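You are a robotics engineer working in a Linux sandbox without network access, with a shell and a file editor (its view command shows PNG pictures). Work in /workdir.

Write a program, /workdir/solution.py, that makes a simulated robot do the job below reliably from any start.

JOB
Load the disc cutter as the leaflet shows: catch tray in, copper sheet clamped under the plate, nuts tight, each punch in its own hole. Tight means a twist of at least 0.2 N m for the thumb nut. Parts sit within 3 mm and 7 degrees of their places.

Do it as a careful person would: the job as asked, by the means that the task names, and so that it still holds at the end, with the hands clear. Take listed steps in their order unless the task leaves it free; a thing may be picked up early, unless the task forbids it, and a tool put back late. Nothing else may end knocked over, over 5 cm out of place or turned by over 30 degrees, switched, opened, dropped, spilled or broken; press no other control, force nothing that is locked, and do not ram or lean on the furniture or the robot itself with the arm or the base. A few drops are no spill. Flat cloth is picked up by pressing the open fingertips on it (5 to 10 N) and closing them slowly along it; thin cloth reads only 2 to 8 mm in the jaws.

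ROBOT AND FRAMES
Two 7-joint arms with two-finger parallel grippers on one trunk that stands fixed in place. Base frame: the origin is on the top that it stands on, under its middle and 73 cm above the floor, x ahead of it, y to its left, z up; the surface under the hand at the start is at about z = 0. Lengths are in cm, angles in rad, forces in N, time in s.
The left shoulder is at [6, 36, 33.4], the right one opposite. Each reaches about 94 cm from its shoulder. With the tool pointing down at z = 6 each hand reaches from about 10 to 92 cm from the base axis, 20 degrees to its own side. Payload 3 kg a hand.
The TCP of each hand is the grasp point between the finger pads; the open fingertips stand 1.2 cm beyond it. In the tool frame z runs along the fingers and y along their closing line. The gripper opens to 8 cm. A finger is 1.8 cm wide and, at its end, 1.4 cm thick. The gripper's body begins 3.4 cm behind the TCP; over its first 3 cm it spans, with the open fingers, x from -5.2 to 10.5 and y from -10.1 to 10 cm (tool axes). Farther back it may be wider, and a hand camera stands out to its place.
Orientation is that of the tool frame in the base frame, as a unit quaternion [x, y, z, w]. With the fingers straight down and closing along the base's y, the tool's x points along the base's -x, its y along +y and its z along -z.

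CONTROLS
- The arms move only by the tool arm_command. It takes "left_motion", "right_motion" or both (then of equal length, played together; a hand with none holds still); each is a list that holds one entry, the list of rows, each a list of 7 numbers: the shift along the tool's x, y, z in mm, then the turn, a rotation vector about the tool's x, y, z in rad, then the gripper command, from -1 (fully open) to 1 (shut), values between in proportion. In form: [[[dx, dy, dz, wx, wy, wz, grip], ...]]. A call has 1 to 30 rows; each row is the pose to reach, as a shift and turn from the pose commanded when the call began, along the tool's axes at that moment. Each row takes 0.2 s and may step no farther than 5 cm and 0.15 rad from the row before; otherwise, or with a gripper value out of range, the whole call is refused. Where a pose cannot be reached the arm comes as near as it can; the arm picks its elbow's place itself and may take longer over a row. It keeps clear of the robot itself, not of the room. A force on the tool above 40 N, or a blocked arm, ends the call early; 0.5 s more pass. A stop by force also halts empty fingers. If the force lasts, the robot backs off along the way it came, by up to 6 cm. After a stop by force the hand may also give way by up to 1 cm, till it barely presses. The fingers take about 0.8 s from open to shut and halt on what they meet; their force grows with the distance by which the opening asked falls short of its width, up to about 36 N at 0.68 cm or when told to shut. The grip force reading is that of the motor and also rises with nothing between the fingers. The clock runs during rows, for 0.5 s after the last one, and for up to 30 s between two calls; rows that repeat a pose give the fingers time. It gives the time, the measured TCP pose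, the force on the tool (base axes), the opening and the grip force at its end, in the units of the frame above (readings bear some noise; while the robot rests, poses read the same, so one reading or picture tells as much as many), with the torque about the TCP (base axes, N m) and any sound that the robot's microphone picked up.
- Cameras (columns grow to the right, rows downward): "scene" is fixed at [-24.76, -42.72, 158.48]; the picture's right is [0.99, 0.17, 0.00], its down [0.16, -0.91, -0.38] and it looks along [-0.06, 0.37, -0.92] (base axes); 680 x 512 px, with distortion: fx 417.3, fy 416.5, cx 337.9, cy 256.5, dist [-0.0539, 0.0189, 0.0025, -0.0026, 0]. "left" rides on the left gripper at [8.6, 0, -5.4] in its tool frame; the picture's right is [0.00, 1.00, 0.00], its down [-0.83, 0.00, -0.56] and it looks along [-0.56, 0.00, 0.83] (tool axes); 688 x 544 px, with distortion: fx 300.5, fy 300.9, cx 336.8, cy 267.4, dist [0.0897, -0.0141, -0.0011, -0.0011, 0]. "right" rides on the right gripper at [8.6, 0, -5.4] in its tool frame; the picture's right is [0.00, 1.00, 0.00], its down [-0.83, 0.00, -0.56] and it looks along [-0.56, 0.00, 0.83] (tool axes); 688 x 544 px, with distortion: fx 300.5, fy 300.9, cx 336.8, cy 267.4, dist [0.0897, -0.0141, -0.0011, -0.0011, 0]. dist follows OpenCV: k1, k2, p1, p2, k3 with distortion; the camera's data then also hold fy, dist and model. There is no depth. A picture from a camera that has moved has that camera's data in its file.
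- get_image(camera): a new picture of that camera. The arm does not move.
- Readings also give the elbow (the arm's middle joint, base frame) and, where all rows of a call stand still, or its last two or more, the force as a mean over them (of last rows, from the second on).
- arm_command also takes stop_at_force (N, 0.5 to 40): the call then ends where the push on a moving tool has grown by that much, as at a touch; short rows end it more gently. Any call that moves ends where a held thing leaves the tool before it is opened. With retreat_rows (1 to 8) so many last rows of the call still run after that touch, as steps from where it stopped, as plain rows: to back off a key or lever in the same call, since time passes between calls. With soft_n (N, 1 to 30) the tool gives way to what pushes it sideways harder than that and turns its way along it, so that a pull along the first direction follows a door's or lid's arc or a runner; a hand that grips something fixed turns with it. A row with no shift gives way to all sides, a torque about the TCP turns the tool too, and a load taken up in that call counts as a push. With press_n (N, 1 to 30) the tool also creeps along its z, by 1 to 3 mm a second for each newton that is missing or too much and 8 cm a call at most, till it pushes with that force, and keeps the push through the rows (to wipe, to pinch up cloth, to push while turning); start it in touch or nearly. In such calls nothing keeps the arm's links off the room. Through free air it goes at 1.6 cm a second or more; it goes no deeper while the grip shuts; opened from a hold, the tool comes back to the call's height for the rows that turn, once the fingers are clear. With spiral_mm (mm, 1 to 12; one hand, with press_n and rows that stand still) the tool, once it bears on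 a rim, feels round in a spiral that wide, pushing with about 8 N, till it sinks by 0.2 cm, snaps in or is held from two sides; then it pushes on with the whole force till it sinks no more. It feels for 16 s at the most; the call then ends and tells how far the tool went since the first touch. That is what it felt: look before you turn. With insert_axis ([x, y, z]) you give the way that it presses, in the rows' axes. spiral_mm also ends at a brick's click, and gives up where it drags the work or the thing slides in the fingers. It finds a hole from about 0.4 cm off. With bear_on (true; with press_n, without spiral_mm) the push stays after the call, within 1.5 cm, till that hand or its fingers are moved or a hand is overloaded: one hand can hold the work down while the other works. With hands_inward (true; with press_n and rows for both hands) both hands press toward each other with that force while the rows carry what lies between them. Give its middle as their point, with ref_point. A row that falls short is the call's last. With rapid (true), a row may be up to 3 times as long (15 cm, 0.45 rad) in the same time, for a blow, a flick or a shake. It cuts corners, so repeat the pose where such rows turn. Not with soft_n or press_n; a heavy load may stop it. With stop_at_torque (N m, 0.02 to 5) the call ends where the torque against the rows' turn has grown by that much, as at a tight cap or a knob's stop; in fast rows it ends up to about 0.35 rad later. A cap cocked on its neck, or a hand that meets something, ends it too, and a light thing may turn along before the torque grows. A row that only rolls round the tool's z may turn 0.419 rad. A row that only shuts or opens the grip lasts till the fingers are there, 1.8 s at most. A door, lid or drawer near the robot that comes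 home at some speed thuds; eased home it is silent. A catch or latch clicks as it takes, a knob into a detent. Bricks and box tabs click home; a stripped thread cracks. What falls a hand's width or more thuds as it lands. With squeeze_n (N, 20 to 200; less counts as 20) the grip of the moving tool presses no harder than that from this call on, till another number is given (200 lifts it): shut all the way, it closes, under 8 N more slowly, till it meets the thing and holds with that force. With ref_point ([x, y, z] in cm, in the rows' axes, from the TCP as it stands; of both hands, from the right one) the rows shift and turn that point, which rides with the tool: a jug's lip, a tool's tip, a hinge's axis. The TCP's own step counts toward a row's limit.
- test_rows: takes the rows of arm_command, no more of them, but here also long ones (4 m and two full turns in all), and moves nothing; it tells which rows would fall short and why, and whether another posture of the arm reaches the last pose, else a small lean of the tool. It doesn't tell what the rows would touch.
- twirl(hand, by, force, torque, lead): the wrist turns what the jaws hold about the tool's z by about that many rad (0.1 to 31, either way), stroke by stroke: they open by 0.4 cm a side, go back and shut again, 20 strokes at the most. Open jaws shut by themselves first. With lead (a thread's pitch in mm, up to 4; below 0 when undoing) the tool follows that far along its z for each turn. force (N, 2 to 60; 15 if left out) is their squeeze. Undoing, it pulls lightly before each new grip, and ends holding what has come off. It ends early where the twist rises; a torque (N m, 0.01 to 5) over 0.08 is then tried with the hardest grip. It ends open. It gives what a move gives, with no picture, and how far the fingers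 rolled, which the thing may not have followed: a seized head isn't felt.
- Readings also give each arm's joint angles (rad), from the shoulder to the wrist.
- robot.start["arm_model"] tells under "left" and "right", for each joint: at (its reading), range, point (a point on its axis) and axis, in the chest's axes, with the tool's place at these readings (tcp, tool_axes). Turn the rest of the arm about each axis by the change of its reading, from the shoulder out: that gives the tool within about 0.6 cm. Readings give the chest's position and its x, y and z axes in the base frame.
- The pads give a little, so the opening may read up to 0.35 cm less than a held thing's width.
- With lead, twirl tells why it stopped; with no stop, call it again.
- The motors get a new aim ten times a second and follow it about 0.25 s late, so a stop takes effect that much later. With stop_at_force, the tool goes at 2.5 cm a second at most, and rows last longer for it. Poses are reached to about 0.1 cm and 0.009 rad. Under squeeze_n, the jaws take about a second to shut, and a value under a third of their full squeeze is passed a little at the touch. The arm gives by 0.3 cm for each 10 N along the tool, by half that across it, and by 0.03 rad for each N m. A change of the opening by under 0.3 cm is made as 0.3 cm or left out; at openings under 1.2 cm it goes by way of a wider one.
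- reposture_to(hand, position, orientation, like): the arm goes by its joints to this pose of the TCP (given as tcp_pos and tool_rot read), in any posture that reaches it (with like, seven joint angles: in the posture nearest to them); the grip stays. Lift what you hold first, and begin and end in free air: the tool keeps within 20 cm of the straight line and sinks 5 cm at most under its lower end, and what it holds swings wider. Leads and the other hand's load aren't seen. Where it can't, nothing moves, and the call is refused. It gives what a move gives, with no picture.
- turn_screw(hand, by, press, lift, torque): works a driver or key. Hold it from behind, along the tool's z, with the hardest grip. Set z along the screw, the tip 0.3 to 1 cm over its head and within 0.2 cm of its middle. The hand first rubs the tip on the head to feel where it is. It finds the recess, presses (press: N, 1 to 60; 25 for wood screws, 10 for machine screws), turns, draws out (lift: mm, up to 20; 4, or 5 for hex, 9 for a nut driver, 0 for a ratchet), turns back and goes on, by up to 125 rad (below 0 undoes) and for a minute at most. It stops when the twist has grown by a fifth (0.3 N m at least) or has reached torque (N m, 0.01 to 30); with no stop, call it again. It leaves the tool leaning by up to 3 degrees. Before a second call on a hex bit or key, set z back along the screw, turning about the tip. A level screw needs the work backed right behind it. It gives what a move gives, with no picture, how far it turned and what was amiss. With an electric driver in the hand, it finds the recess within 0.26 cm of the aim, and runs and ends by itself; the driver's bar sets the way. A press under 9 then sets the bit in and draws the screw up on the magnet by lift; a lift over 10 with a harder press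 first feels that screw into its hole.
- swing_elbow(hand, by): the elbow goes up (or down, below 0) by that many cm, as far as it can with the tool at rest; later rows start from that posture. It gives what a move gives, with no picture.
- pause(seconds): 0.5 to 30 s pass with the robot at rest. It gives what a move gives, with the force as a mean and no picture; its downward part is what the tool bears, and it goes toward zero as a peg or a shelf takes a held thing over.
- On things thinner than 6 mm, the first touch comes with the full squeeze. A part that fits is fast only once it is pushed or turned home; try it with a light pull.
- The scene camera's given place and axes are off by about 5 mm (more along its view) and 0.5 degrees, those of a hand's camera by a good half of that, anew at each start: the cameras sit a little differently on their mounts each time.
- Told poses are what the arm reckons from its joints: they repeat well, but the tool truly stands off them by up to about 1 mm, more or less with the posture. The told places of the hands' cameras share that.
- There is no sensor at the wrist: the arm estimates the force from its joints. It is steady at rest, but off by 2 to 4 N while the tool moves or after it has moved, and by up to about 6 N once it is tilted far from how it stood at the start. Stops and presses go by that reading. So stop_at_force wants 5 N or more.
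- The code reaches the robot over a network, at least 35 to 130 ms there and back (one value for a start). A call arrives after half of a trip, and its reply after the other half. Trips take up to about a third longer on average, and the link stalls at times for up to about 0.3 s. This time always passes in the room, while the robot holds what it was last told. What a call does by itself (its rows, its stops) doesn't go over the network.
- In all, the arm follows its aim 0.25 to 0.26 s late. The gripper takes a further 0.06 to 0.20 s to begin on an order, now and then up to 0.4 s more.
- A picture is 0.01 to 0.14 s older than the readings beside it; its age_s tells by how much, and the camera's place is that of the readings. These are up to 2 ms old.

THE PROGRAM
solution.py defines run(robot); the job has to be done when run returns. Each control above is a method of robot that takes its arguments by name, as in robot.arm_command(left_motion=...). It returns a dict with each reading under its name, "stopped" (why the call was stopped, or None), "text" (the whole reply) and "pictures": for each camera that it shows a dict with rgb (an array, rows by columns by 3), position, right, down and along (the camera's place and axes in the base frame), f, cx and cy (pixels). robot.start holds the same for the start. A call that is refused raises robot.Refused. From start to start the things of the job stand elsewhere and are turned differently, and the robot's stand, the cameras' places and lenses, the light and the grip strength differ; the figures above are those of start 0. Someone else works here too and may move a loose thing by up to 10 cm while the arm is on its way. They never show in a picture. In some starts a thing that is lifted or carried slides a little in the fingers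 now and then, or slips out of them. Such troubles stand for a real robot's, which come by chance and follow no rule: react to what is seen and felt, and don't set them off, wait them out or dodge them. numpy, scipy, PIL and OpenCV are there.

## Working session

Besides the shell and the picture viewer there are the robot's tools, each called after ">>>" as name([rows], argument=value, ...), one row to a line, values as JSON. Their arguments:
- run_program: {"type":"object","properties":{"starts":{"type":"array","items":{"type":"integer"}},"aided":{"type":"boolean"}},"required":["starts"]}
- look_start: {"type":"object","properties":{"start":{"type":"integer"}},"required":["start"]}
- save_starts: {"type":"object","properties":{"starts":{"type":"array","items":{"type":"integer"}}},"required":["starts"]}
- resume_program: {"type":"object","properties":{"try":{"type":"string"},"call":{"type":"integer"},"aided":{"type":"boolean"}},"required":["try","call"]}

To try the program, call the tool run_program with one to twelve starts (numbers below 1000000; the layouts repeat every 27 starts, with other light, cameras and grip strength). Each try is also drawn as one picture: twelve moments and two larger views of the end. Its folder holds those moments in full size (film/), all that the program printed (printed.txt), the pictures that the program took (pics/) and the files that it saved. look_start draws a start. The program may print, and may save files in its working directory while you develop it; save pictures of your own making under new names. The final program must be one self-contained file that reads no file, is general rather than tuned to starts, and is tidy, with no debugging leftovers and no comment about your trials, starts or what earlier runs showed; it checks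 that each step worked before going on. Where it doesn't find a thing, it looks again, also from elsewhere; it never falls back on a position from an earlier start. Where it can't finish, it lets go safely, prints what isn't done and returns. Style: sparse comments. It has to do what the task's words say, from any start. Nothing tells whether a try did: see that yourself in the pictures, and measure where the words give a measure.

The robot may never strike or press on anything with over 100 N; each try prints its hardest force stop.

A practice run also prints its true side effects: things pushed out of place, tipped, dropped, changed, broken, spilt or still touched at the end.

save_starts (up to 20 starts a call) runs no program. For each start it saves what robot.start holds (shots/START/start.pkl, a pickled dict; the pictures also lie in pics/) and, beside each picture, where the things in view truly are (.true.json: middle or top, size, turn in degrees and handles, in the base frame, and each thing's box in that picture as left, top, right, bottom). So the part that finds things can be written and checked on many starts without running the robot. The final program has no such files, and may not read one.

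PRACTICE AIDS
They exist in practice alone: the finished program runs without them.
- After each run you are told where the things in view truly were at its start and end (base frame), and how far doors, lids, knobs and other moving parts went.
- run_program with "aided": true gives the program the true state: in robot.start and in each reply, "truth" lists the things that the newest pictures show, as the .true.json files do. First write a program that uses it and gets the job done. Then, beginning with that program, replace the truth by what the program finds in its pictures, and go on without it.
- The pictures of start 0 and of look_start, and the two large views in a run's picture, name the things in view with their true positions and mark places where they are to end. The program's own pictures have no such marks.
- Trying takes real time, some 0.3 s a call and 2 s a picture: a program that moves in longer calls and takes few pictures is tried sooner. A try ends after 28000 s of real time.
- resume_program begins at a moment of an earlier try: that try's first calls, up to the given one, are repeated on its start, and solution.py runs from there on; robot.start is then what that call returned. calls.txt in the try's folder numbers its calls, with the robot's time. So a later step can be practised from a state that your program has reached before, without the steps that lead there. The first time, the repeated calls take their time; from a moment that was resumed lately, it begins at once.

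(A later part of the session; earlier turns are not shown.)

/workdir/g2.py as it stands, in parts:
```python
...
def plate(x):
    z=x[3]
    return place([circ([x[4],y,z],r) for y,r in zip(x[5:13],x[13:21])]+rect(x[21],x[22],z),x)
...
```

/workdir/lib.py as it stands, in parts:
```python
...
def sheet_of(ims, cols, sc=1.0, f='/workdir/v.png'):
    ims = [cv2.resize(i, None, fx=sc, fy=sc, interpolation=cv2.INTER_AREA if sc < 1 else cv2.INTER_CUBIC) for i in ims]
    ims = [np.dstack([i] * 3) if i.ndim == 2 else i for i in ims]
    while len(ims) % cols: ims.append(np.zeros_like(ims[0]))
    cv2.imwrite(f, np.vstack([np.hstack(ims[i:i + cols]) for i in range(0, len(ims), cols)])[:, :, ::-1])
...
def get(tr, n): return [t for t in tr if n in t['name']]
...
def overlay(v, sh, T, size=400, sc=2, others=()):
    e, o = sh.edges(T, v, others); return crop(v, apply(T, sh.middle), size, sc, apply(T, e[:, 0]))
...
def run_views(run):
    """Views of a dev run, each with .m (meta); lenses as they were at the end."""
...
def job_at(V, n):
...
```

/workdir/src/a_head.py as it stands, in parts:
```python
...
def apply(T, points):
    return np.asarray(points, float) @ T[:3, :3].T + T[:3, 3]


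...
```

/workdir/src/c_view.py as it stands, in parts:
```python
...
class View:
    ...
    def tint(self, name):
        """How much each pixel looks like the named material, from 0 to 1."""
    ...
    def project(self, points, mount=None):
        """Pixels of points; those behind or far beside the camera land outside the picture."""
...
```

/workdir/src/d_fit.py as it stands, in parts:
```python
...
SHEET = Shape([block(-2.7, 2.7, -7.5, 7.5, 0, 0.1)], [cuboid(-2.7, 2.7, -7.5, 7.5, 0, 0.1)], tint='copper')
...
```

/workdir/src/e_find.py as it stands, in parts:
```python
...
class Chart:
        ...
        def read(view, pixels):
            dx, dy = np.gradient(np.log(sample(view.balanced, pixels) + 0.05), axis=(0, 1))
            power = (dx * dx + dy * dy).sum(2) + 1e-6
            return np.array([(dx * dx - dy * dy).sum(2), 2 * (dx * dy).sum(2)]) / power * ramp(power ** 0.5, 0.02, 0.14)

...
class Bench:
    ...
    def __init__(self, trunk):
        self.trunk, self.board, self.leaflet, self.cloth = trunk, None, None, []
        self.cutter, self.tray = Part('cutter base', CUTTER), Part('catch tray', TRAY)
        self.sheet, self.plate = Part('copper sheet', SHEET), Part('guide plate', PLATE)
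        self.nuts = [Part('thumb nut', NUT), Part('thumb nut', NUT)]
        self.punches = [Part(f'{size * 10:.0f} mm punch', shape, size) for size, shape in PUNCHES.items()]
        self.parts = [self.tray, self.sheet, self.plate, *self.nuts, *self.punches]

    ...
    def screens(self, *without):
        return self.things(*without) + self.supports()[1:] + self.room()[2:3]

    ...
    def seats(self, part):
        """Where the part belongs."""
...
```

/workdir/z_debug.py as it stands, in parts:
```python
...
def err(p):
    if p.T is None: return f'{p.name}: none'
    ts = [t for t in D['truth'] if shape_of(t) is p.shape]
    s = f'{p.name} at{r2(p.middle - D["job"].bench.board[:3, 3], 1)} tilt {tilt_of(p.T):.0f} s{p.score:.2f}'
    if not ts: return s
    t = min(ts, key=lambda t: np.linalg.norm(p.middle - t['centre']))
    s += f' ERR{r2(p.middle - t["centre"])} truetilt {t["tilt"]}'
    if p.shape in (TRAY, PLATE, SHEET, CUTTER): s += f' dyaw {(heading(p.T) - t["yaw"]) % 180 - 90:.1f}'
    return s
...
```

```bash
cd /workdir && cat o1.txt o2.txt | cut -c1-170; cut -d']' -f2- runs/024_start1/log.txt | sed 's/ mm punch//; s/truetilt/tt/g' | cut -c1-175 | head -90
```

```text
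0
    10s
    guide plate l ASIDE[25.0, 34.0, 0.0] T0 ASKEW g[0.9, 0.0, 1.2] c2.9+1.0+2.0 y86 l0>y-0 l-0 2s
1
    11s
    19 mm punch r ASIDE[-22.0, 0.0, 0.0] T0  g[0.0, 0.0, 4.3] c0.0+0.0+0.6 y118 l0>y180 l-0 3s
    16 mm punch r  RELAY y-0 l04.3 g[-0.6, 0.0, 1.4] c3.2+0.6+2.3 y178 l0>y-90 l-0 1s
    22 mm punch r  RELAY y-0 l04.3 g[-0.5, 0.0, 1.3] c3.7+1.4+1.5 y-179 l-15>y-120 l-0 2s
4
    13s
    catch tray l   g[-4.8, 0.0, 1.9] c1.0+0.2+3.1 y72 l-0>y-0 l0 1s
    14 mm punch l   g[0.0, 0.0, 4.3] c2.0+1.3+4.2 y-164 l-30>y-90 l-30 2s
    22 mm punch l ASIDE[-12.0, 6.0, 0.0] T0 RELAY y-0 l04.8 g[-0.3, 0.0, 2.0] c4.1+2.8+0.4 y7 l0>y120 l0 4s
    16 mm punch l  RELAY y-0 l04.3 g[-0.6, 0.0, 1.4] c3.2+0.1+0.3 y1 l0>y90 l0 0s
5
    8s
    thumb nut r   g[0.0, 0.0, 1.7] c0.8+3.3+0.2 y89 l-0>y105 l0 0s
    thumb nut l   g[0.4, 0.0, 1.1] c3.5+1.5+0.6 y-178 l-20>y-150 l70 0s
    16 mm punch l  RELAY y-0 l04.3 g[-0.6, 0.0, 1.4] c3.2+0.1+0.3 y2 l0>y90 l0 1s
10
    9s
    copper sheet r   g[0.0, -2.0, 0.3] c0.4+2.1+1.2 y90 l0>y90 l-0 0s
    guide plate l   g[-0.8, 0.0, 1.4] c1.2+0.6+2.3 y-90 l0>y-90 l0 1s
    thumb nut r   g[0.4, 0.0, 1.1] c3.5+3.3+0.6 y-1 l21>y150 l70 1s
11
    13s
    guide plate l ASIDE[11.0, -0.0, 2.0] T0 ASKEW g[-0.3, 0.0, 1.1] c2.9+2.4+2.6 y-91 l-1>y-90 l-0 4s
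    thumb nut r   g[0.3, 0.0, 1.6] c2.3+3.8+0.1 y-31 l30>y135 l30 1s
21
    14s
    14 mm punch l ASIDE[-17.0, -24.0, 0.0] T0  g[0.0, 0.0, 4.3] c0.0+0.0+0.8 y-133 l-0>y-150 l-0 4s
    19 mm punch l  RELAY y-0 l04.3 g[-0.5, 0.0, 1.4] c3.2+0.9+0.1 y3 l-0>y90 l0 1s
    22 mm punch l  RELAY y180 l04.3 g[-0.5, 0.0, 1.1] c3.9+0.0+0.0 y-179 l15>y90 l0 5s
25
    11s
    22 mm punch r ASIDE[19.0, 32.0, 0.0] T0 RELAY y-0 l04.3 g[-0.3, 0.0, 1.4] c3.2+0.7+0.9 y178 l2>y-30 l-0 3s
    guide plate l   g[0.0, 0.0, 1.4] c0.1+1.3+2.3 y-90 l-0>y-90 l-0 0s
    thumb nut r   g[0.4, 0.0, 1.1] c3.5+0.4+0.6 y0 l17>y-165 l70 0s
29
    10s
    thumb nut r ASIDE[-22.0, 4.0, 0.0] T0  g[0.0, 0.0, 1.4] c0.0+0.1+0.6 y169 l0>y150 l-0 1s
    guide plate r   g[0.8, 0.0, 1.8] c1.8+1.2+1.1 y97 l-0>y-90 l0 1s
    22 mm punch l   g[0.0, 0.0, 4.3] c2.0+1.1+0.8 y-90 l-30>y90 l-30 1s
44
    8s
    22 mm punch l  RELAY y-0 l04.3 g[-0.3, 0.0, 1.4] c3.2+0.5+0.0 y0 l0>y90 l0 1s
 SURVEY cutter base at[-0.0, 0.0, 4.5] tilt 0 s0.00 ERR[0.06, 0.05, 0.02] tt 0 dyaw -0.0 leaflet [18.1, -0.0]
     catch tray at[-8.3, -25.3, 1.8] tilt 0 s0.70 ERR[0.01, -0.04, -0.01] tt 0 dyaw 0.5
     copper sheet at[-4.6, 20.0, 2.2] tilt 0 s0.93 ERR[0.05, 0.07, -0.04] tt 0 dyaw -0.1
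     guide plate at[10.5, 0.0, 2.3] tilt 0 s0.84 ERR[0.1, 0.05, 0.02] tt 0 dyaw -0.0
     thumb nut at[26.6, 29.3, 0.8] tilt 0 s0.79 ERR[0.05, -0.03, -0.04] tt 0
     thumb nut at[5.0, 19.1, 1.7] tilt 0 s0.73 ERR[0.08, 0.09, -0.05] tt 0
     10 at[10.0, 20.1, 3.5] tilt 0 s0.68 ERR[0.08, 0.09, 0.0] tt 0
     12 at[10.0, -15.4, 3.5] tilt 0 s0.67 ERR[0.05, 0.05, 0.0] tt 0
     14 at[3.8, -27.3, 3.5] tilt 0 s0.69 ERR[0.08, -0.0, -0.0] tt 0
     16 at[-12.9, 17.1, 0.8] tilt 90 s0.49 ERR[0.0, 0.07, -0.01] tt 90
     19 at[-7.0, -4.5, 3.5] tilt 0 s0.61 ERR[0.05, 0.04, -0.0] tt 0
     22 at[-13.7, 24.1, 1.1] tilt 90 s0.39 ERR[0.03, 0.01, -0.01] tt 90
 MOVE 19 right aside[-21.5, 0.0, 0.0] cost 0.0+0.0+0.6 pick yaw 116 lean -0  place yaw 180 lean 0 grip [0.0, 0.0, 4.3]
   track 19 at[-7.1, -4.4, 3.4] tilt 0 s0.81 ERR[-0.01, 0.16, -0.09] tt 0
   track 19 at[-7.0, -4.5, 3.6] tilt 0 s0.80 ERR[0.05, 0.05, 0.1] tt 0
   sight 19 at[-7.0, -4.4, 10.7] tilt 1 s0.80 ERR[0.07, 0.08, 0.08] tt 0 change [-0.02, -0.06, 0.01] -0.5 w 1.89 | cutter 
   sight 19 at[-21.5, 0.0, 9.7] tilt 0 s0.80 ERR[0.02, 0.04, 0.08] tt 0 change [0.03, 0.04, 0.01] 0.7 w 1.89 | cutter 
   sight 19 at[-21.5, 0.0, 3.8] tilt 0 s0.80 ERR[0.02, 0.05, 0.09] tt 0 change [-0.01, -0.04, 0.01] -0.4 w 1.89 | cutter 
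   stop arm_command {'stop_at_force': 7} | row 13 (right hand): touch | tcp [-21.62, -0.03, 4.28] F [-1.2, -0.5, 0.1] w 1.89 []
   stop arm_command {'stop_at_force': 7} | row 4 (right hand): touch | tcp [-21.57, -0.06, 4.28] F [-0.6, -0.1, -0.6] w 1.89 []
   lower True short [-0.05, -0.01, 0.06] F [-0.6, -0.1, -0.6]
   track 19 at[-21.6, -0.0, 2.6] tilt 0 s0.91 ERR[0.0, 0.08, -0.01] tt 0
   -> not done 19 at[-21.6, -0.0, 2.6] tilt 0 s0.91 ERR[0.0, 0.08, -0.01] tt 0
 MOVE catch tray left final cost 0.0+0.2+1.6 pick yaw 5 lean -0  place yaw -0 lean -0 grip [-4.85, 0.0, 1.42]
   track catch tray at[-8.1, -25.2, 1.9] tilt 0 s0.81 ERR[0.13, 0.04, 0.08] tt 0 dyaw 0.6
   track catch tray at[-8.1, -25.2, 1.9] tilt 0 s0.63 ERR[0.13, 0.04, 0.1] tt 0 dyaw 0.5
   sight catch tray at[-8.2, -25.1, 9.0] tilt 0 s0.63 ERR[0.22, -0.01, 0.15] tt 0 dyaw 0.6 change [-0.02, -0.0, -0.04] -0.7 w 1.56 | cutter 
   sight catch tray at[-7.6, 0.1, 9.2] tilt 1 s0.63 ERR[0.21, 0.01, 0.15] tt 0 dyaw 0.0 change [-0.02, 0.0, -0.01] -0.2 w 1.56 | cutter [0.06, 0.05, 0.02] tt 0 dyaw -0.0
   sight catch tray at[-7.7, 0.0, 4.8] tilt 0 s0.63 ERR[0.2, 0.04, 0.09] tt 1 dyaw 0.1 change [0.04, 0.01, 0.02] 0.2 w 1.56 | cutter [0.06, 0.05, 0.02] tt 0 dyaw -0.0
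   stop arm_command {'stop_at_force': 8} | row 27 (left hand): touch | tcp [-4.99, 0.01, 2.81] F [0.4, -0.5, 0.9] w 1.56 []
   lower True short [-0.03, -0.04, 0.09] F [-0.4, -1.2, 1.6]
   seat True catch tray at[-1.4, -0.0, 2.3] tilt 0 s0.81 ERR[0.19, 0.02, 0.05] tt 0 dyaw 0.1 rel [-0.08, -0.0, 1.27]
   -> DONE catch tray at[-1.4, -0.0, 2.3] tilt 0 s0.81 ERR[0.19, 0.02, 0.05] tt 0 dyaw 0.1
 MOVE copper sheet right final cost 0.0+1.2+1.2 pick yaw 90 lean 0  place yaw 90 lean 0 grip [0.0, 0.0, 0.32]
   track copper sheet at[-4.6, 20.0, 2.3] tilt 0 s0.96 ERR[0.03, 0.05, 0.08] tt 0 dyaw -0.0
   track copper sheet at[-4.6, 20.0, 2.3] tilt 0 s0.92 ERR[0.03, 0.08, 0.07] tt 0 dyaw -0.0
   stop arm_command {'stop_at_force': 18} | row 5 (right hand): the held thing left the tool | tcp [-4.66, 20.0, 4.28] F [-0.2, -1.2, -0.7] w 4.12 []
 TROUBLE a part slipped out of the fingers
 SURVEY cutter base at[-0.0, 0.0, 4.5] tilt 0 s0.00 ERR[0.07, 0.05, 0.02] tt 0 dyaw -0.0 leaflet [18.1, 0.0]
     copper sheet at[-4.5, 20.0, 2.3] tilt 0 s0.87 ERR[0.09, 0.0, 0.05] tt 0 dyaw -0.1
     guide plate at[10.5, 0.0, 2.3] tilt 0 s0.86 ERR[0.09, 0.05, 0.03] tt 0 dyaw -0.0
     thumb nut at[26.6, 29.4, 0.8] tilt 0 s0.78 ERR[0.05, -0.01, -0.04] tt 0
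     thumb nut at[5.0, 19.1, 1.7] tilt 0 s0.68 ERR[0.09, 0.11, -0.06] tt 0
     10 at[10.0, 20.0, 3.5] tilt 0 s0.59 ERR[0.07, 0.06, 0.0] tt 0
     12 at[10.0, -15.4, 3.5] tilt 0 s0.65 ERR[0.06, 0.04, 0.0] tt 0
     14 at[3.8, -27.3, 3.5] tilt 0 s0.66 ERR[0.08, 0.0, -0.01] tt 0
     16 at[-12.8, 17.1, 0.8] tilt 90 s0.49 ERR[0.03, 0.01, -0.01] tt 90
     19 at[-21.6, -0.0, 2.6] tilt 0 s0.81 ERR[0.01, 0.09, 0.0] tt 0
     22 at[-13.7, 24.2, 1.1] tilt 90 s0.40 ERR[0.06, 0.11, -0.01] tt 90
 MOVE copper sheet right final cost 0.0+1.2+1.2 pick yaw 90 lean 0  place yaw 90 lean -0 grip [0.0, 0.0, 0.32]
   track copper sheet at[-4.5, 20.0, 2.3] tilt 0 s0.96 ERR[0.04, 0.02, 0.1] tt 0 dyaw -0.2
   track copper sheet at[-4.5, 20.0, 2.3] tilt 0 s0.91 ERR[0.05, 0.06, 0.08] tt 0 dyaw -0.2
   sight copper sheet at[-4.6, 20.0, 9.3] tilt 0 s0.91 ERR[-0.02, 0.07, 0.07] tt 0 dyaw -0.2 change [-0.05, -0.01, -0.0] -0.0 w 5.34 | cutter 
   sight copper sheet at[0.0, 0.1, 12.2] tilt 0 s0.91 ERR[0.08, 0.09, 0.09] tt 0 dyaw 0.3 change [0.05, -0.02, 0.03] 0.0 w 5.34 | cutter [0.07, 0.05, 0.02] tt 0 dyaw -0.0
   sight copper sheet at[-0.0, 0.1, 8.7] tilt 0 s0.91 ERR[0.06, 0.08, 0.08] tt 0 dyaw -0.3 change [-0.02, 0.0, -0.03] -0.0 w 5.34 | cutter [0.07, 0.05, 0.02] tt 0 dyaw -0.0
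   lower True short [-0.06, -0.0, 0.08] F [-0.2, -0.2, 0.2]
   seat True copper sheet at[-0.1, 0.0, 5.3] tilt 0 s0.97 ERR[0.09, 0.03, 0.07] tt 0 dyaw 0.1 rel [-0.06, -0.04, 5.16]
   -> DONE copper sheet at[-0.1, 0.0, 5.3] tilt 0 s0.97 ERR[0.09, 0.03, 0.07] tt 0 dyaw 0.1
 MOVE guide plate left final cost 0.1+1.0+2.7 pick yaw -90 lean -0  place yaw -90 lean -0 grip [0.0, 0.0, 1.45]
   track guide plate at[10.5, -0.0, 2.4] tilt 0 s0.93 ERR[0.09, 0.01, 0.06] tt 0 dyaw -0.1
   track guide plate at[10.5, -0.0, 2.4] tilt 0 s0.88 ERR[0.09, 0.01, 0.08] tt 0 dyaw -0.1
   sight guide plate at[10.5, 0.0, 9.4] tilt 0 s0.88 ERR[0.08, -0.05, 0.01] tt 0 dyaw -0.1 change [0.0, 0.02, 0.03] -0.2 w 4.21 | cutter 
   sight guide plate at[0.0, 0.0, 12.9] tilt 0 s0.88 ERR[0.11, -0.04, 0.08] tt 0 dyaw 0.1 change [-0.0, 0.05, 0.02] 0.1 w 4.21 | cutter [0.05, 0.07, 0.02] tt 0 dyaw -0.0
   sight guide plate at[-0.0, 0.0, 9.3] tilt 0 s0.88 ERR[0.06, 0.05, 0.09] tt 0 dyaw 0.1 change [0.03, -0.01, -0.03] 0.1 w 4.21 | cutter [0.05, 0.07, 0.02] tt 0 dyaw -0.0
   stop arm_command {'stop_at_force': 7} | row 20 (left hand): touch | tcp [-0.06, 0.03, 7.43] F [-0.1, -0.6, -4.9] w 4.21 []
   stop arm_command {'press_n': 10} | row 3 (left hand): the force on the tool passed its limit at 40 N (the readings are from a | tcp [-0.14, 0.07, 6.69] F [-1.9, 0.9, -6.3] 
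   lower True short [-0.05, 0.03, -0.04] F [-1.9, 0.9, -6.3]
   seat True guide plate at[-0.1, -0.0, 5.9] tilt 1 s0.91 ERR[0.13, -0.02, 0.07] tt 1 dyaw 0.1 rel [0.0, -0.05, 5.22]
   seat True copper sheet at[0.0, -0.2, 5.3] tilt 0 s0.37 ERR[-4.0, 0.14, 0.06] tt 0 dyaw 33.2 rel [0.06, -0.13, 5.16]
   -> DONE guide plate at[-0.1, -0.0, 5.9] tilt 1 s0.91 ERR[0.13, -0.02, 0.07] tt 1 dyaw 0.1
 MOVE thumb nut left final cost 0.0+0.3+0.2 pick yaw -50 lean 0  place yaw -120 lean 0 grip [0.0, 0.0, 1.42]
   track thumb nut at[26.6, 29.4, 0.8] tilt 0 s0.91 ERR[0.1, -0.01, -0.05] tt 0
   track thumb nut at[26.6, 29.4, 0.8] tilt 0 s0.92 ERR[0.07, 0.01, -0.0] tt 0
   sight thumb nut at[26.7, 29.4, 7.8] tilt 0 s0.92 ERR[0.08, -0.02, 0.07] tt 0 change [-0.03, 0.04, -0.01] -0.2 w 2.51 | cutter 
   sight thumb nut at[-0.0, -8.6, 14.9] tilt 0 s0.92 ERR[0.07, 0.01, 0.09] tt 0 change [0.1, -0.01, 0.07] 0.1 w 2.51 | cutter [0.08, -0.03, 0.03] tt 0 dyaw -0.1
   sight thumb nut at[-0.1, -8.6, 9.4] tilt 0 s0.92 ERR[0.11, -0.02, 0.01] tt 0 change [0.01, -0.02, 0.01] -0.2 w 2.51 | cutter [0.1, -0.02, 0.03] tt 0 dyaw -0.2
   stop arm_command {'stop_at_force': 7} | row 9 (left hand): touch | tcp [-0.11, -8.7, 9.49] F [0.2, -0.7, -2.0] w 2.51 ['stops so far: 1, the hardest at 40 N']
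   stop arm_command {'stop_at_force': 7} | row 8 (left hand): touch | tcp [-0.15, -8.67, 8.8] F [0.5, 0.9, 0.1] w 2.51 ['stops so far: 1, the hardest at 40 N']
   lower True short [-0.0, 0.0, -0.06] F [0.5, 0.9, 0.1]
   seat True thumb nut at[-0.0, -8.6, 8.0] tilt 0 s0.90 ERR[0.15, 0.05, 0.1] tt 0 rel [0.02, -8.54, 7.14]
   -> DONE thumb nut at[-0.0, -8.6, 8.0] tilt 0 s0.90 ERR[0.15, 0.05, 0.1] tt 0
 MOVE thumb nut left final cost 0.0+0.8+0.7 pick yaw -142 lean 0  place yaw -45 lean -0 grip [0.0, 0.0, 1.42]
   track thumb nut at[5.0, 19.1, 1.7] tilt 0 s0.76 ERR[0.07, 0.07, -0.06] tt 0
   track thumb nut at[5.0, 19.1, 1.7] tilt 0 s0.79 ERR[0.12, 0.09, 0.03] tt 0
   sight thumb nut at[5.0, 19.1, 8.7] tilt 0 s0.79 ERR[0.04, 0.08, 0.08] tt 0 change [-0.04, 0.01, -0.01] -0.2 w 2.48 | cutter 
   sight thumb nut at[0.1, 8.4, 14.9] tilt 0 s0.79 ERR[0.11, -0.04, -0.01] tt 0 change [-0.19, 0.07, 0.07] 0.1 w 2.48 | cutter [0.09, -0.02, 0.03] tt 0 dyaw -0.0
   sight thumb nut at[-0.1, 8.5, 9.5] tilt 1 s0.79 ERR[0.11, -0.04, 0.04] tt 1 change [-0.01, -0.01, -0.0] -0.3 w 2.48 | cutter [0.04, 0.04, 0.07] tt 0 dyaw -0.1
   stop arm_command {'stop_at_force': 7} | row 14 (left hand): touch | tcp [-0.34, 8.7, 8.75] F [1.1, 0.4, -2.1] w 2.48 ['stops so far: 1, the hardest at 40 N']
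   stop arm_command {'stop_at_force': 7} | row 2 (left hand): touch | tcp [-0.33, 8.7, 8.75] F [0.2, 0.4, 0.5] w 2.48 ['stops so far: 1, the hardest at 40 N']
   lower True short [0.04, -0.07, -0.06] F [0.2, 0.4, 0.5]
```

View /workdir/runs/024_start1/film.png

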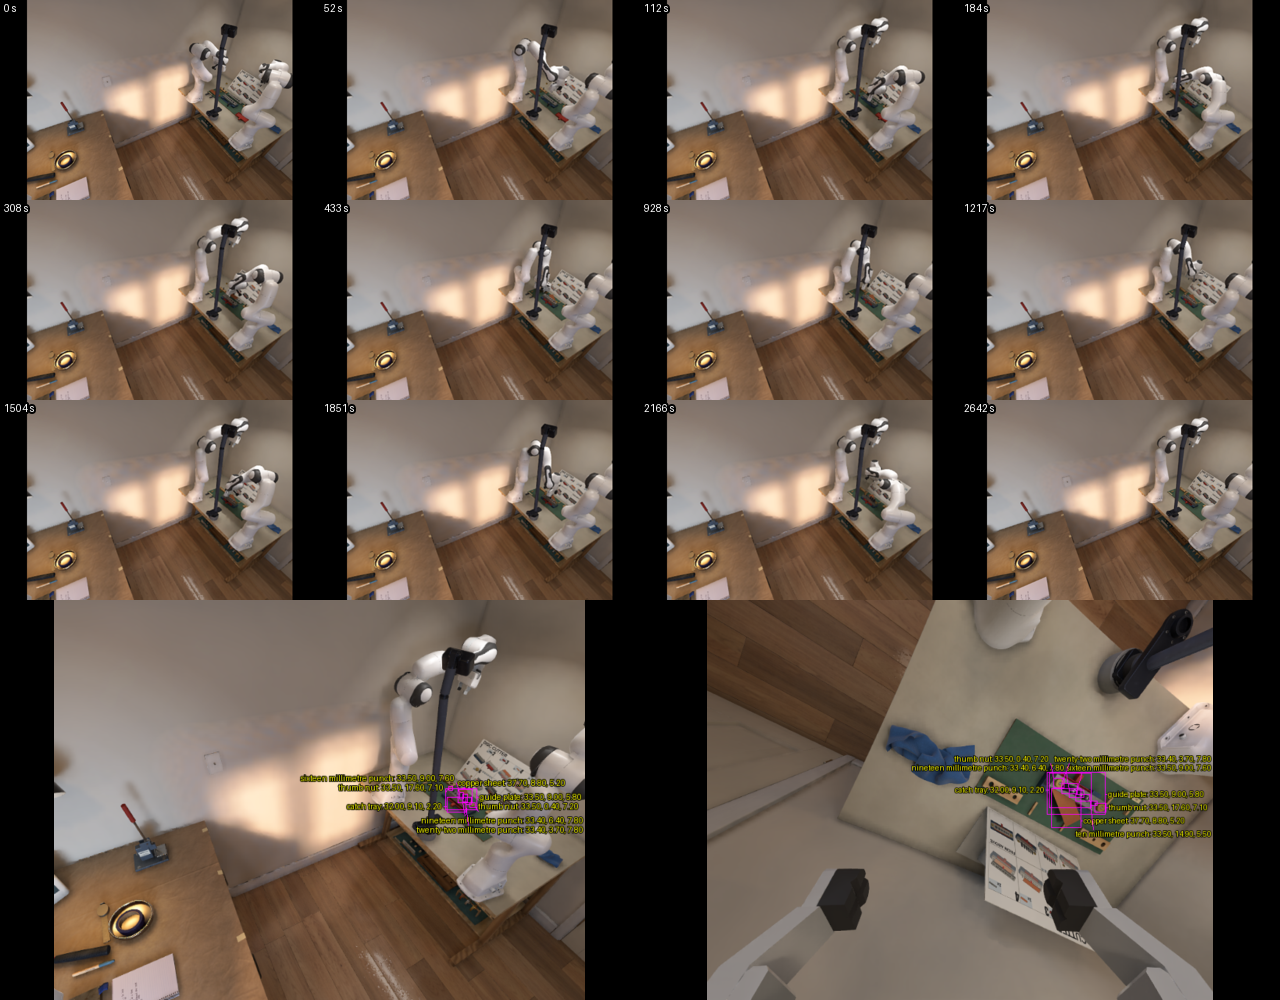

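```bash
cd /workdir && for s in 13 7 1; do ls -l --time-style=full-iso runs/024_start$s | awk '{print $7, $9}' | tr '\n' ' '; echo; ls -l --time-style=full-iso runs/024_start$s/pics | sed -n '2p;$p' | awk '{print $7,$9}'; done; grep -h "seat.*sheet" runs/024_start{13,7}/log.txt | cut -c1-160; python3 - <<'EOF'
exec(open('lib.py').read())
V=run_views('024_start1')
for n,m in V.meta.items():
    if 100<n<260:
        t=get(m['truth'],'sheet'); p=get(m['truth'],'plate')
        print(n,m['tag'],m['hand'],[(x['centre'],x['yaw'],x['tilt']) for x in t],[(x['centre'],x['tilt']) for x in p])
EOF
```

```text
  00:00:00.000000000 calls.txt 14:22:34.538143544 film 00:00:00.000000000 film.png 14:22:10.826824838 log.txt 14:22:07.903861932 pics 14:22:10.826824838 printed.txt 13:39:03.885052481 solution.py 14:22:10.826824838 views.pkl 
00:00:00.000000000 000_left.json
00:00:00.000000000 577_left.png
  00:00:00.000000000 calls.txt 14:22:44.742143917 film 00:00:00.000000000 film.png 14:22:21.436689545 log.txt 14:22:18.826319101 pics 14:22:21.436689545 printed.txt 13:39:01.964521146 solution.py 14:22:21.436689545 views.pkl 
00:00:00.000000000 000_left.json
00:00:00.000000000 610_right.png
  00:00:00.000000000 calls.txt 14:40:51.082183621 film 00:00:00.000000000 film.png 14:40:02.210181835 log.txt 14:39:53.813059929 pics 14:40:02.210181835 printed.txt 13:39:03.664282345 solution.py 14:40:02.210181835 views.pkl 
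00:00:00.000000000 000_left.json
00:00:00.000000000 998_right.png
[118 204s cpu22]   seat True copper sheet at[0.0, 0.0, 5.2] tilt 0 s0.95 ERR[-0.07, 0.0, -0.01] truetilt 0 dyaw -0.0 rel [0.02, 0.09, 5.15]
[144 243s cpu23]   seat True copper sheet at[0.0, 0.0, 5.2] tilt 0 s0.85 ERR[-0.05, 0.01, -0.02] truetilt 0 dyaw -0.0 rel [-0.06, 0.07, 5.15]
[147 243s cpu27]   seat True copper sheet at[0.0, -0.1, 5.2] tilt 0 s0.98 ERR[-0.1, -0.03, -0.02] truetilt 0 dyaw 0.0 rel [0.03, -0.04, 5.16]
[176 284s cpu28]   seat True copper sheet at[0.0, -0.0, 5.2] tilt 0 s0.72 ERR[-0.1, -0.01, -0.03] truetilt 0 dyaw -0.0 rel [0.06, 0.01, 5.16]
103 sight left [([29.0, 29.1, 2.2], -90.0, 0)] [([44.1, 9.1, 2.3], 0)]
106 sight left [([29.0, 29.1, 2.2], -90.0, 0)] [([44.1, 9.1, 2.3], 0)]
116 view_from left [([29.0, 29.1, 2.2], -90.0, 0)] [([44.1, 9.1, 2.3], 0)]
122 reach_for right [([29.0, 29.1, 2.2], -90.0, 0)] [([44.1, 9.1, 2.3], 0)]
125 reach_for right [([29.0, 29.1, 2.2], -90.0, 0)] [([44.1, 9.1, 2.3], 0)]
133 view_from right [([29.1, 29.1, 2.2], -90.0, 0)] [([44.1, 9.1, 2.3], 0)]
136 view_from right [([29.1, 29.1, 2.2], -90.0, 0)] [([44.1, 9.1, 2.3], 0)]
139 view_from right [([29.1, 29.1, 2.2], -90.0, 0)] [([44.1, 9.1, 2.3], 0)]
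142 view_from right [([29.1, 29.1, 2.2], -90.0, 0)] [([44.1, 9.1, 2.3], 0)]
145 view_from right [([29.1, 29.1, 2.2], -90.0, 0)] [([44.1, 9.1, 2.3], 0)]
148 view_from right [([29.1, 29.1, 2.2], -90.0, 0)] [([44.1, 9.1, 2.3], 0)]
151 view_from right [([29.1, 29.1, 2.2], -90.0, 0)] [([44.1, 9.1, 2.3], 0)]
155 view_from left [([29.1, 29.1, 2.2], -90.0, 0)] [([44.1, 9.1, 2.3], 0)]
158 view_from left [([29.1, 29.1, 2.2], -90.0, 0)] [([44.1, 9.1, 2.3], 0)]
161 view_from left [([29.1, 29.1, 2.2], -90.0, 0)] [([44.1, 9.1, 2.3], 0)]
164 view_from left [([29.1, 29.1, 2.2], -90.0, 0)] [([44.1, 9.1, 2.3], 0)]
167 view_from left [([29.1, 29.1, 2.2], -90.0, 0)] [([44.1, 9.1, 2.3], 0)]
170 view_from left [([29.1, 29.1, 2.2], -90.0, 0)] [([44.1, 9.1, 2.3], 0)]
173 view_from left [([29.1, 29.1, 2.2], -90.0, 0)] [([44.1, 9.1, 2.3], 0)]
177 view_from right [([29.1, 29.1, 2.2], -90.0, 0)] [([44.1, 9.1, 2.3], 0)]
181 view_from right [([29.1, 29.1, 2.2], -90.0, 0)] [([44.1, 9.1, 2.3], 0)]
185 view_from right [([29.1, 29.1, 2.2], -90.0, 0)] [([44.1, 9.1, 2.3], 0)]
188 view_from right [([29.1, 29.1, 2.2], -90.0, 0)] [([44.1, 9.1, 2.3], 0)]
194 reach_for right [([29.1, 29.1, 2.2], -90.0, 0)] [([44.1, 9.1, 2.3], 0)]
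197 reach_for right [([29.1, 29.1, 2.2], -90.0, 0)] [([44.1, 9.1, 2.3], 0)]
201 sight right [([29.1, 29.1, 9.2], -90.0, 0)] [([44.1, 9.1, 2.3], 0)]
205 sight right [([33.6, 9.1, 12.1], -90.0, 0)] [([44.1, 9.1, 2.3], 0)]
208 sight right [([33.6, 9.1, 8.6], -90.0, 0)] [([44.1, 9.1, 2.3], 0)]
217 view_from right [([33.5, 9.1, 5.2], -90.0, 0)] [([44.1, 9.1, 2.3], 0)]
223 reach_for left [([33.5, 9.1, 5.2], -90.0, 0)] [([44.1, 9.1, 2.3], 0)]
226 reach_for left [([33.5, 9.1, 5.2], -90.0, 0)] [([44.1, 9.1, 2.3], 0)]
230 sight left [([33.5, 9.1, 5.2], -90.0, 0)] [([44.1, 9.2, 9.4], 0)]
234 sight left [([33.5, 9.1, 5.2], -90.0, 0)] [([33.6, 9.2, 12.8], 0)]
237 sight left [([33.5, 9.1, 5.2], -90.0, 0)] [([33.6, 9.1, 9.2], 0)]
247 view_from left [([37.7, 8.8, 5.2], -123.0, 0)] [([33.5, 9.1, 5.8], 1)]
254 reach_for left [([37.7, 8.8, 5.2], -123.0, 0)] [([33.5, 9.1, 5.8], 1)]
257 reach_for left [([37.7, 8.8, 5.2], -123.0, 0)] [([33.5, 9.1, 5.8], 1)]
```

```bash
cd /workdir && grep -n "press_n" runs/024_start1/log.txt | head -3 | cut -c1-500; grep -n "press_n" runs/024_start1/calls.txt | head -3 | cut -c1-600;  for s in 13 7; do echo; grep -v "track\|sight" runs/024_start$s/log.txt | cut -d']' -f2- | sed 's/ mm punch//; s/truetilt/tt/g' | grep -v "^     " | cut -c1-150 | grep -A7 "MOVE guide\|TROUBLE"; done
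```

```text
66:[240 365s cpu45]   stop arm_command {'press_n': 10} | row 3 (left hand): the force on the tool passed its limit at 40 N (the readings are from a | tcp [-0.14, 0.07, 6.69] F [-1.9, 0.9, -6.3] w 4.21 ['the left tool went since the first touch: [-0.11, 0.04, -0.03]', 'stops so far: 1, the hardest at 40 N']
115:[372 953s cpu51]   stop arm_command {'press_n': 10} | row 3 (left hand): the force on the tool passed its limit at 44 N (the readings are from a | tcp [-0.18, 5.64, 7.68] F [-0.1, -0.7, 0.3] w 0.99 ['the left tool went since the first touch: [-0.03, -0.35, -3.11]', 'stops so far: 2, the hardest at 44 N']
263:[1061 1981s cpu145]   stop arm_command {'press_n': 10} | row 3 (left hand): it sank and bears again, or is held from two sides | tcp [-0.1, -5.67, 9.69] F [-0.9, -0.1, 1.3] w 2.16 ['the left tool went since the first touch: [-0.1, 0.07, -1.1]', 'stops so far: 2, the hardest at 44 N']

 MOVE guide plate right final cost 2.2+2.7+1.2 pick yaw 90 lean 0  place yaw 90 lean 0 grip [-1.2, 0.0, 1.77]
   stop arm_command {'stop_at_force': 7} | row 26 (right hand): touch | tcp [0.11, -0.05, 7.17] F [-0.8, 1.0, -5.6] w 4.2 []
   lower True short [0.04, 0.03, 0.02] F [-0.8, 1.0, -5.6]
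   seat True guide plate at[0.1, -0.0, 5.8] tilt 0 s0.90 ERR[-0.09, 0.04, -0.01] tt 0 dyaw -0.0 rel [0.07, 0.02, 5.21]
   seat True copper sheet at[0.0, 0.0, 5.2] tilt 0 s0.85 ERR[-0.05, 0.01, -0.02] tt 0 dyaw -0.0 rel [-0.06, 0.07, 5.15]
   -> DONE guide plate at[0.1, -0.0, 5.8] tilt 0 s0.90 ERR[-0.09, 0.04, -0.01] tt 0 dyaw -0.0
 MOVE thumb nut left final cost 0.0+0.0+0.2 pick yaw -66 lean 0  place yaw -105 lean 0 grip [0.0, 0.0, 1.42]
   stop arm_command {'stop_at_force': 7} | row 15 (left hand): touch | tcp [0.21, -8.55, 8.68] F [-2.5, -1.3, 2.0] w 2.49 []
--
 TROUBLE a part slipped out of the fingers
 SURVEY cutter base at[0.1, -0.0, 4.5] tilt 0 s0.00 ERR[0.03, 0.06, -0.04] tt 0 dyaw 0.0 leaflet [16.3, -2.2]
 MOVE 14 right final cost 0.0+1.0+0.5 pick yaw 61 lean 0  place yaw 90 lean -0 grip [0.0, 0.0, 4.3]
   stop arm_command {'stop_at_force': 7} | row 20 (right hand): touch | tcp [0.15, 2.03, 9.52] F [1.2, 2.3, -1.4] w 1.39 []
   lower True short [0.03, 0.05, -0.03] F [1.2, 2.3, -1.4]
   seat True 14 at[0.1, 2.0, 7.9] tilt 1 s0.61 ERR[-0.02, 0.03, 0.0] tt 0 rel [0.06, 2.17, 5.2]
   seat True 10 at[0.1, 5.8, 7.8] tilt 0 s0.58 ERR[-0.07, 0.01, -0.08] tt 0 rel [-0.01, 5.9, 5.1]
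   seat True 12 at[0.1, 4.0, 7.9] tilt 0 s0.55 ERR[-0.07, -0.0, -0.01] tt 0 rel [0.0, 4.08, 5.18]
--
 TROUBLE a part slipped out of the fingers
 SURVEY cutter base at[0.1, -0.0, 4.5] tilt 0 s0.00 ERR[0.02, 0.06, -0.04] tt 0 dyaw 0.0 leaflet [16.3, -2.1]
 MOVE 16 left final cost 1.0+0.4+1.9 pick yaw 31 lean 15  place yaw 90 lean 15 grip [0.0, 0.0, 4.3]
   stop arm_command {'stop_at_force': 7} | row 16 (left hand): touch | tcp [0.2, -0.14, 11.28] F [-0.4, -1.2, 3.0] w 1.48 []
   lower True short [0.02, -0.02, 0.18] F [-0.4, -1.2, 3.0]
   seat True 16 at[0.1, -0.1, 7.9] tilt 0 s0.73 ERR[-0.06, 0.08, 0.01] tt 0 rel [-0.02, -0.1, 5.22]
   seat True 10 at[0.1, 5.9, 7.8] tilt 0 s0.70 ERR[-0.09, 0.09, -0.07] tt 0 rel [-0.02, 5.92, 5.11]
   seat True 12 at[0.1, 4.1, 7.8] tilt 1 s0.72 ERR[-0.05, 0.09, -0.06] tt 0 rel [-0.01, 4.08, 5.14]

 MOVE guide plate right final cost 0.7+1.0+1.2 pick yaw 90 lean 0  place yaw 90 lean 0 grip [0.0, 0.0, 1.77]
   stop arm_command {'stop_at_force': 7} | row 23 (right hand): touch | tcp [0.02, -0.05, 7.05] F [0.9, 0.0, -6.8] w 4.2 []
   lower True short [-0.03, -0.02, 0.05] F [0.9, 0.0, -6.8]
   seat True guide plate at[-0.0, -0.1, 5.8] tilt 0 s0.92 ERR[-0.16, -0.01, -0.02] tt 0 dyaw 0.1 rel [-0.02, -0.04, 5.22]
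   seat True copper sheet at[0.0, -0.0, 5.2] tilt 0 s0.72 ERR[-0.1, -0.01, -0.03] tt 0 dyaw -0.0 rel [0.06, 0.01, 5.16]
   -> DONE guide plate at[-0.0, -0.1, 5.8] tilt 0 s0.92 ERR[-0.16, -0.01, -0.02] tt 0 dyaw 0.1
 MOVE thumb nut right final cost 0.0+0.0+0.1 pick yaw 138 lean 0  place yaw 105 lean 0 grip [0.0, 0.0, 1.42]
   stop arm_command {'stop_at_force': 7} | row 14 (right hand): touch | tcp [0.06, -8.64, 8.6] F [0.1, -1.2, 0.3] w 2.48 []
--
 TROUBLE the 14 could not be set down where it should go
   stop arm_command {'stop_at_force': 7} | row 14 (right hand): touch | tcp [-13.87, -5.94, 4.98] F [-0.4, -0.1, -1.7] w 0.0 []
   lower False short [0.02, 0.03, -0.65] F [-0.2, -0.7, -3.5]
 TROUBLE the 14 is no longer in the fingers
 SURVEY cutter base at[-0.1, -0.1, 4.5] tilt 0 s0.00 ERR[-0.09, -0.05, -0.06] tt 0 dyaw 0.1 leaflet [18.1, -1.0]
 MOVE 14 right final cost 3.2+0.3+1.0 pick yaw 2 lean -0 RELAY place yaw 90 lean -0 grip [-0.72, 0.0, 1.45]
   stop arm_command {'stop_at_force': 7} | row 17 (left hand): touch | tcp [0.01, 2.0, 9.61] F [-0.8, 2.3, 1.0] w 1.4 []
   stop arm_command {'stop_at_force': 7} | row 2 (left hand): touch | tcp [0.01, 2.0, 9.61] F [-0.8, 2.6, 1.1] w 1.4 []
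   lower True short [-0.01, 0.04, 0.05] F [-0.8, 2.6, 1.1]
   seat True 14 at[-0.1, 2.0, 7.9] tilt 1 s0.74 ERR[-0.11, 0.02, -0.01] tt 0 rel [-0.01, 2.08, 5.16]
   seat True 10 at[-0.1, 5.8, 7.9] tilt 0 s0.68 ERR[-0.1, -0.06, -0.03] tt 0 rel [0.03, 5.92, 5.12]
```

```bash
cd /workdir && python3 - <<'EOF'
exec(open('lib.py').read())
ims=[]
for r,n in (('024_start1',247),('024_start13',144),('024_start7',176)):
    V=run_views(r); j=job_at(V,n); b=j.bench
    S=b.seats(b.sheet)[0]; b.plate.T=b.seats(b.plate)[0]
    ims.append(overlay(V[n],SHEET,S,420,1.3,b.screens(b.sheet)))
    u=V[n].project(apply(S,SHEET.middle)); M=np.array([[-1.3,0,210+1.3*u[0]],[0,-1.3,210+1.3*u[1]]])
    ims.append(np.dstack([cv2.warpAffine((V[n].tint('copper')*255).astype(np.uint8),M,(420,420))]*3))
sheet_of(ims[::2]+ims[1::2],3)
EOF
grep -B6 "TROUBLE" runs/024_start13/log.txt | cut -c1-190 | sed 's/ mm punch//; s/truetilt/tt/g'; grep -B14 -A8 "TROUBLE the 14 mm punch could" runs/024_start7/log.txt | cut -c1-190 | sed 's/ mm punch//; s/truetilt/tt/g'
```

```text
[290 847s cpu31]   seat True 10 at[0.1, 5.8, 7.8] tilt 0 s0.57 ERR[-0.07, -0.0, -0.02] tt 0 rel [-0.0, 5.9, 5.15]
[290 847s cpu31]   -> DONE 12 at[0.1, 4.0, 7.9] tilt 0 s0.61 ERR[-0.07, -0.01, 0.03] tt 0
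[290 847s cpu32] MOVE 14 right final cost 0.0+1.0+0.5 pick yaw 61 lean 0  place yaw 90 lean -0 grip [0.0, 0.0, 4.3]
[295 854s cpu32]   track 14 at[4.5, -27.4, 3.5] tilt 0 s0.91 ERR[-0.02, 0.07, -0.1] tt 0
[298 859s cpu33]   track 14 at[4.5, -27.4, 3.5] tilt 0 s0.75 ERR[-0.01, 0.05, -0.03] tt 0
[300 863s cpu33]   stop arm_command {'stop_at_force': 18} | row 8 (right hand): the held thing left the tool | tcp [4.57, -27.45, 8.47] F [-0.3, 2.6, -2.2] w 0.0 []
[300 863s cpu33] TROUBLE a part slipped out of the fingers
--
[373 978s cpu42]   seat True 12 at[0.1, 4.0, 7.9] tilt 0 s0.55 ERR[-0.07, -0.0, -0.01] tt 0 rel [0.0, 4.08, 5.18]
[373 978s cpu42]   -> DONE 14 at[0.1, 2.0, 7.9] tilt 1 s0.61 ERR[-0.02, 0.03, 0.0] tt 0
[373 978s cpu44] MOVE 16 left final cost 1.0+0.3+1.9 pick yaw 31 lean 15  place yaw 90 lean 15 grip [0.0, 0.0, 4.3]
[379 989s cpu44]   track 16 at[5.4, 35.3, 2.7] tilt 0 s0.78 ERR[-0.11, 0.06, -0.02] tt 0
[382 994s cpu44]   track 16 at[5.4, 35.3, 2.7] tilt 0 s0.82 ERR[-0.12, 0.06, 0.02] tt 0
[384 999s cpu44]   stop arm_command {'stop_at_force': 18} | row 14 (left hand): the held thing left the tool | tcp [5.46, 35.3, 10.49] F [0.1, 0.5, -0.2] w 0.0 []
[384 999s cpu44] TROUBLE a part slipped out of the fingers
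[329 906s cpu36]   seat True 10 at[-0.1, 5.8, 7.8] tilt 0 s0.63 ERR[-0.08, -0.02, -0.06] tt 0 rel [0.03, 5.92, 5.14]
[329 906s cpu36]   -> DONE 12 at[-0.1, 4.0, 7.9] tilt 0 s0.75 ERR[-0.08, 0.06, 0.01] tt 0
[329 906s cpu42] MOVE 14 left final cost 3.9+0.3+0.5 pick yaw 180 lean 15 RELAY place yaw 90 lean -0 grip [-0.88, 0.0, 1.24]
[335 920s cpu42]   track 14 at[-12.7, -11.8, 0.8] tilt 90 s0.66 ERR[0.04, 0.0, 0.0] tt 90
[338 925s cpu42]   track 14 at[-12.9, -11.9, 0.7] tilt 90 s0.38 ERR[-0.15, -0.03, -0.05] tt 90
[343 932s cpu42]   sight 14 at[-13.5, -11.8, 7.1] tilt 82 s0.38 ERR[-0.75, 0.04, -0.7] tt 90 change [-0.7, -0.02, 0.5] -8.4 w 1.32 | cutter 
[346 936s cpu42]   sight 14 at[2.5, -16.4, 28.4] tilt 61 s0.38 ERR[-0.06, -1.36, -0.62] tt 53 change [-0.2, -0.04, 0.6] 15.7 w 1.32 | cutter 
[355 955s cpu42]   sight 14 at[2.5, -16.1, 29.6] tilt 62 s0.38 ERR[-0.07, -1.02, 0.59] tt 53 change [1.27, -0.02, 0.02] 1.5 w 1.16 | cutter 
[357 958s cpu42] REFUSED reposture_to it found no way there; nothing moved
[358 958s cpu42] REFUSED reposture_to it found no way there; nothing moved
[359 958s cpu42] REFUSED reposture_to it found no way there; nothing moved
[361 959s cpu42] REFUSED reposture_to it found no way there; nothing moved
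[362 959s cpu42] REFUSED reposture_to it found no way there; nothing moved
[362 959s cpu42]   NO WAY right [0.26, -0.5, 0.26, 2.79, 1.79, 1.13, 0.89] [0.77, 0.28, 0.3, 2.29, -0.25, 0.35, -2.92]
[362 959s cpu42] TROUBLE the 14 could not be set down where it should go
[365 962s cpu43]   sight 14 at[2.4, -15.0, 36.8] tilt 54 s0.38 ERR[-0.07, 0.01, -0.16] tt 53 change [-0.51, -0.03, 1.18] -8.8 w 1.16 | cutter 
[368 968s cpu43]   sight 14 at[-12.5, -6.1, 9.6] tilt 0 s0.38 ERR[-0.19, -0.06, -0.01] tt 1 change [-0.01, 0.07, 0.0] -0.3 w 1.16 | cutter 
[371 972s cpu43]   sight 14 at[-12.5, -6.0, 3.9] tilt 0 s0.38 ERR[-0.17, -0.02, -0.07] tt 0 change [0.03, 0.03, 0.01] 0.1 w 1.16 | cutter 
[373 976s cpu43]   stop arm_command {'stop_at_force': 7} | row 14 (right hand): touch | tcp [-13.87, -5.94, 4.98] F [-0.4, -0.1, -1.7] w 0.0 []
[374 978s cpu43]   lower False short [0.02, 0.03, -0.65] F [-0.2, -0.7, -3.5]
[378 984s cpu43] TROUBLE the 14 is no longer in the fingers
[431 1070s cpu53] SURVEY cutter base at[-0.1, -0.1, 4.5] tilt 0 s0.00 ERR[-0.09, -0.05, -0.06] tt 0 dyaw 0.1 leaflet [18.1, -1.0]
[431 1070s cpu53]     14 at[-9.5, -6.0, 1.6] tilt 90 s0.66 ERR[-0.1, 0.03, -0.08] tt 90
```

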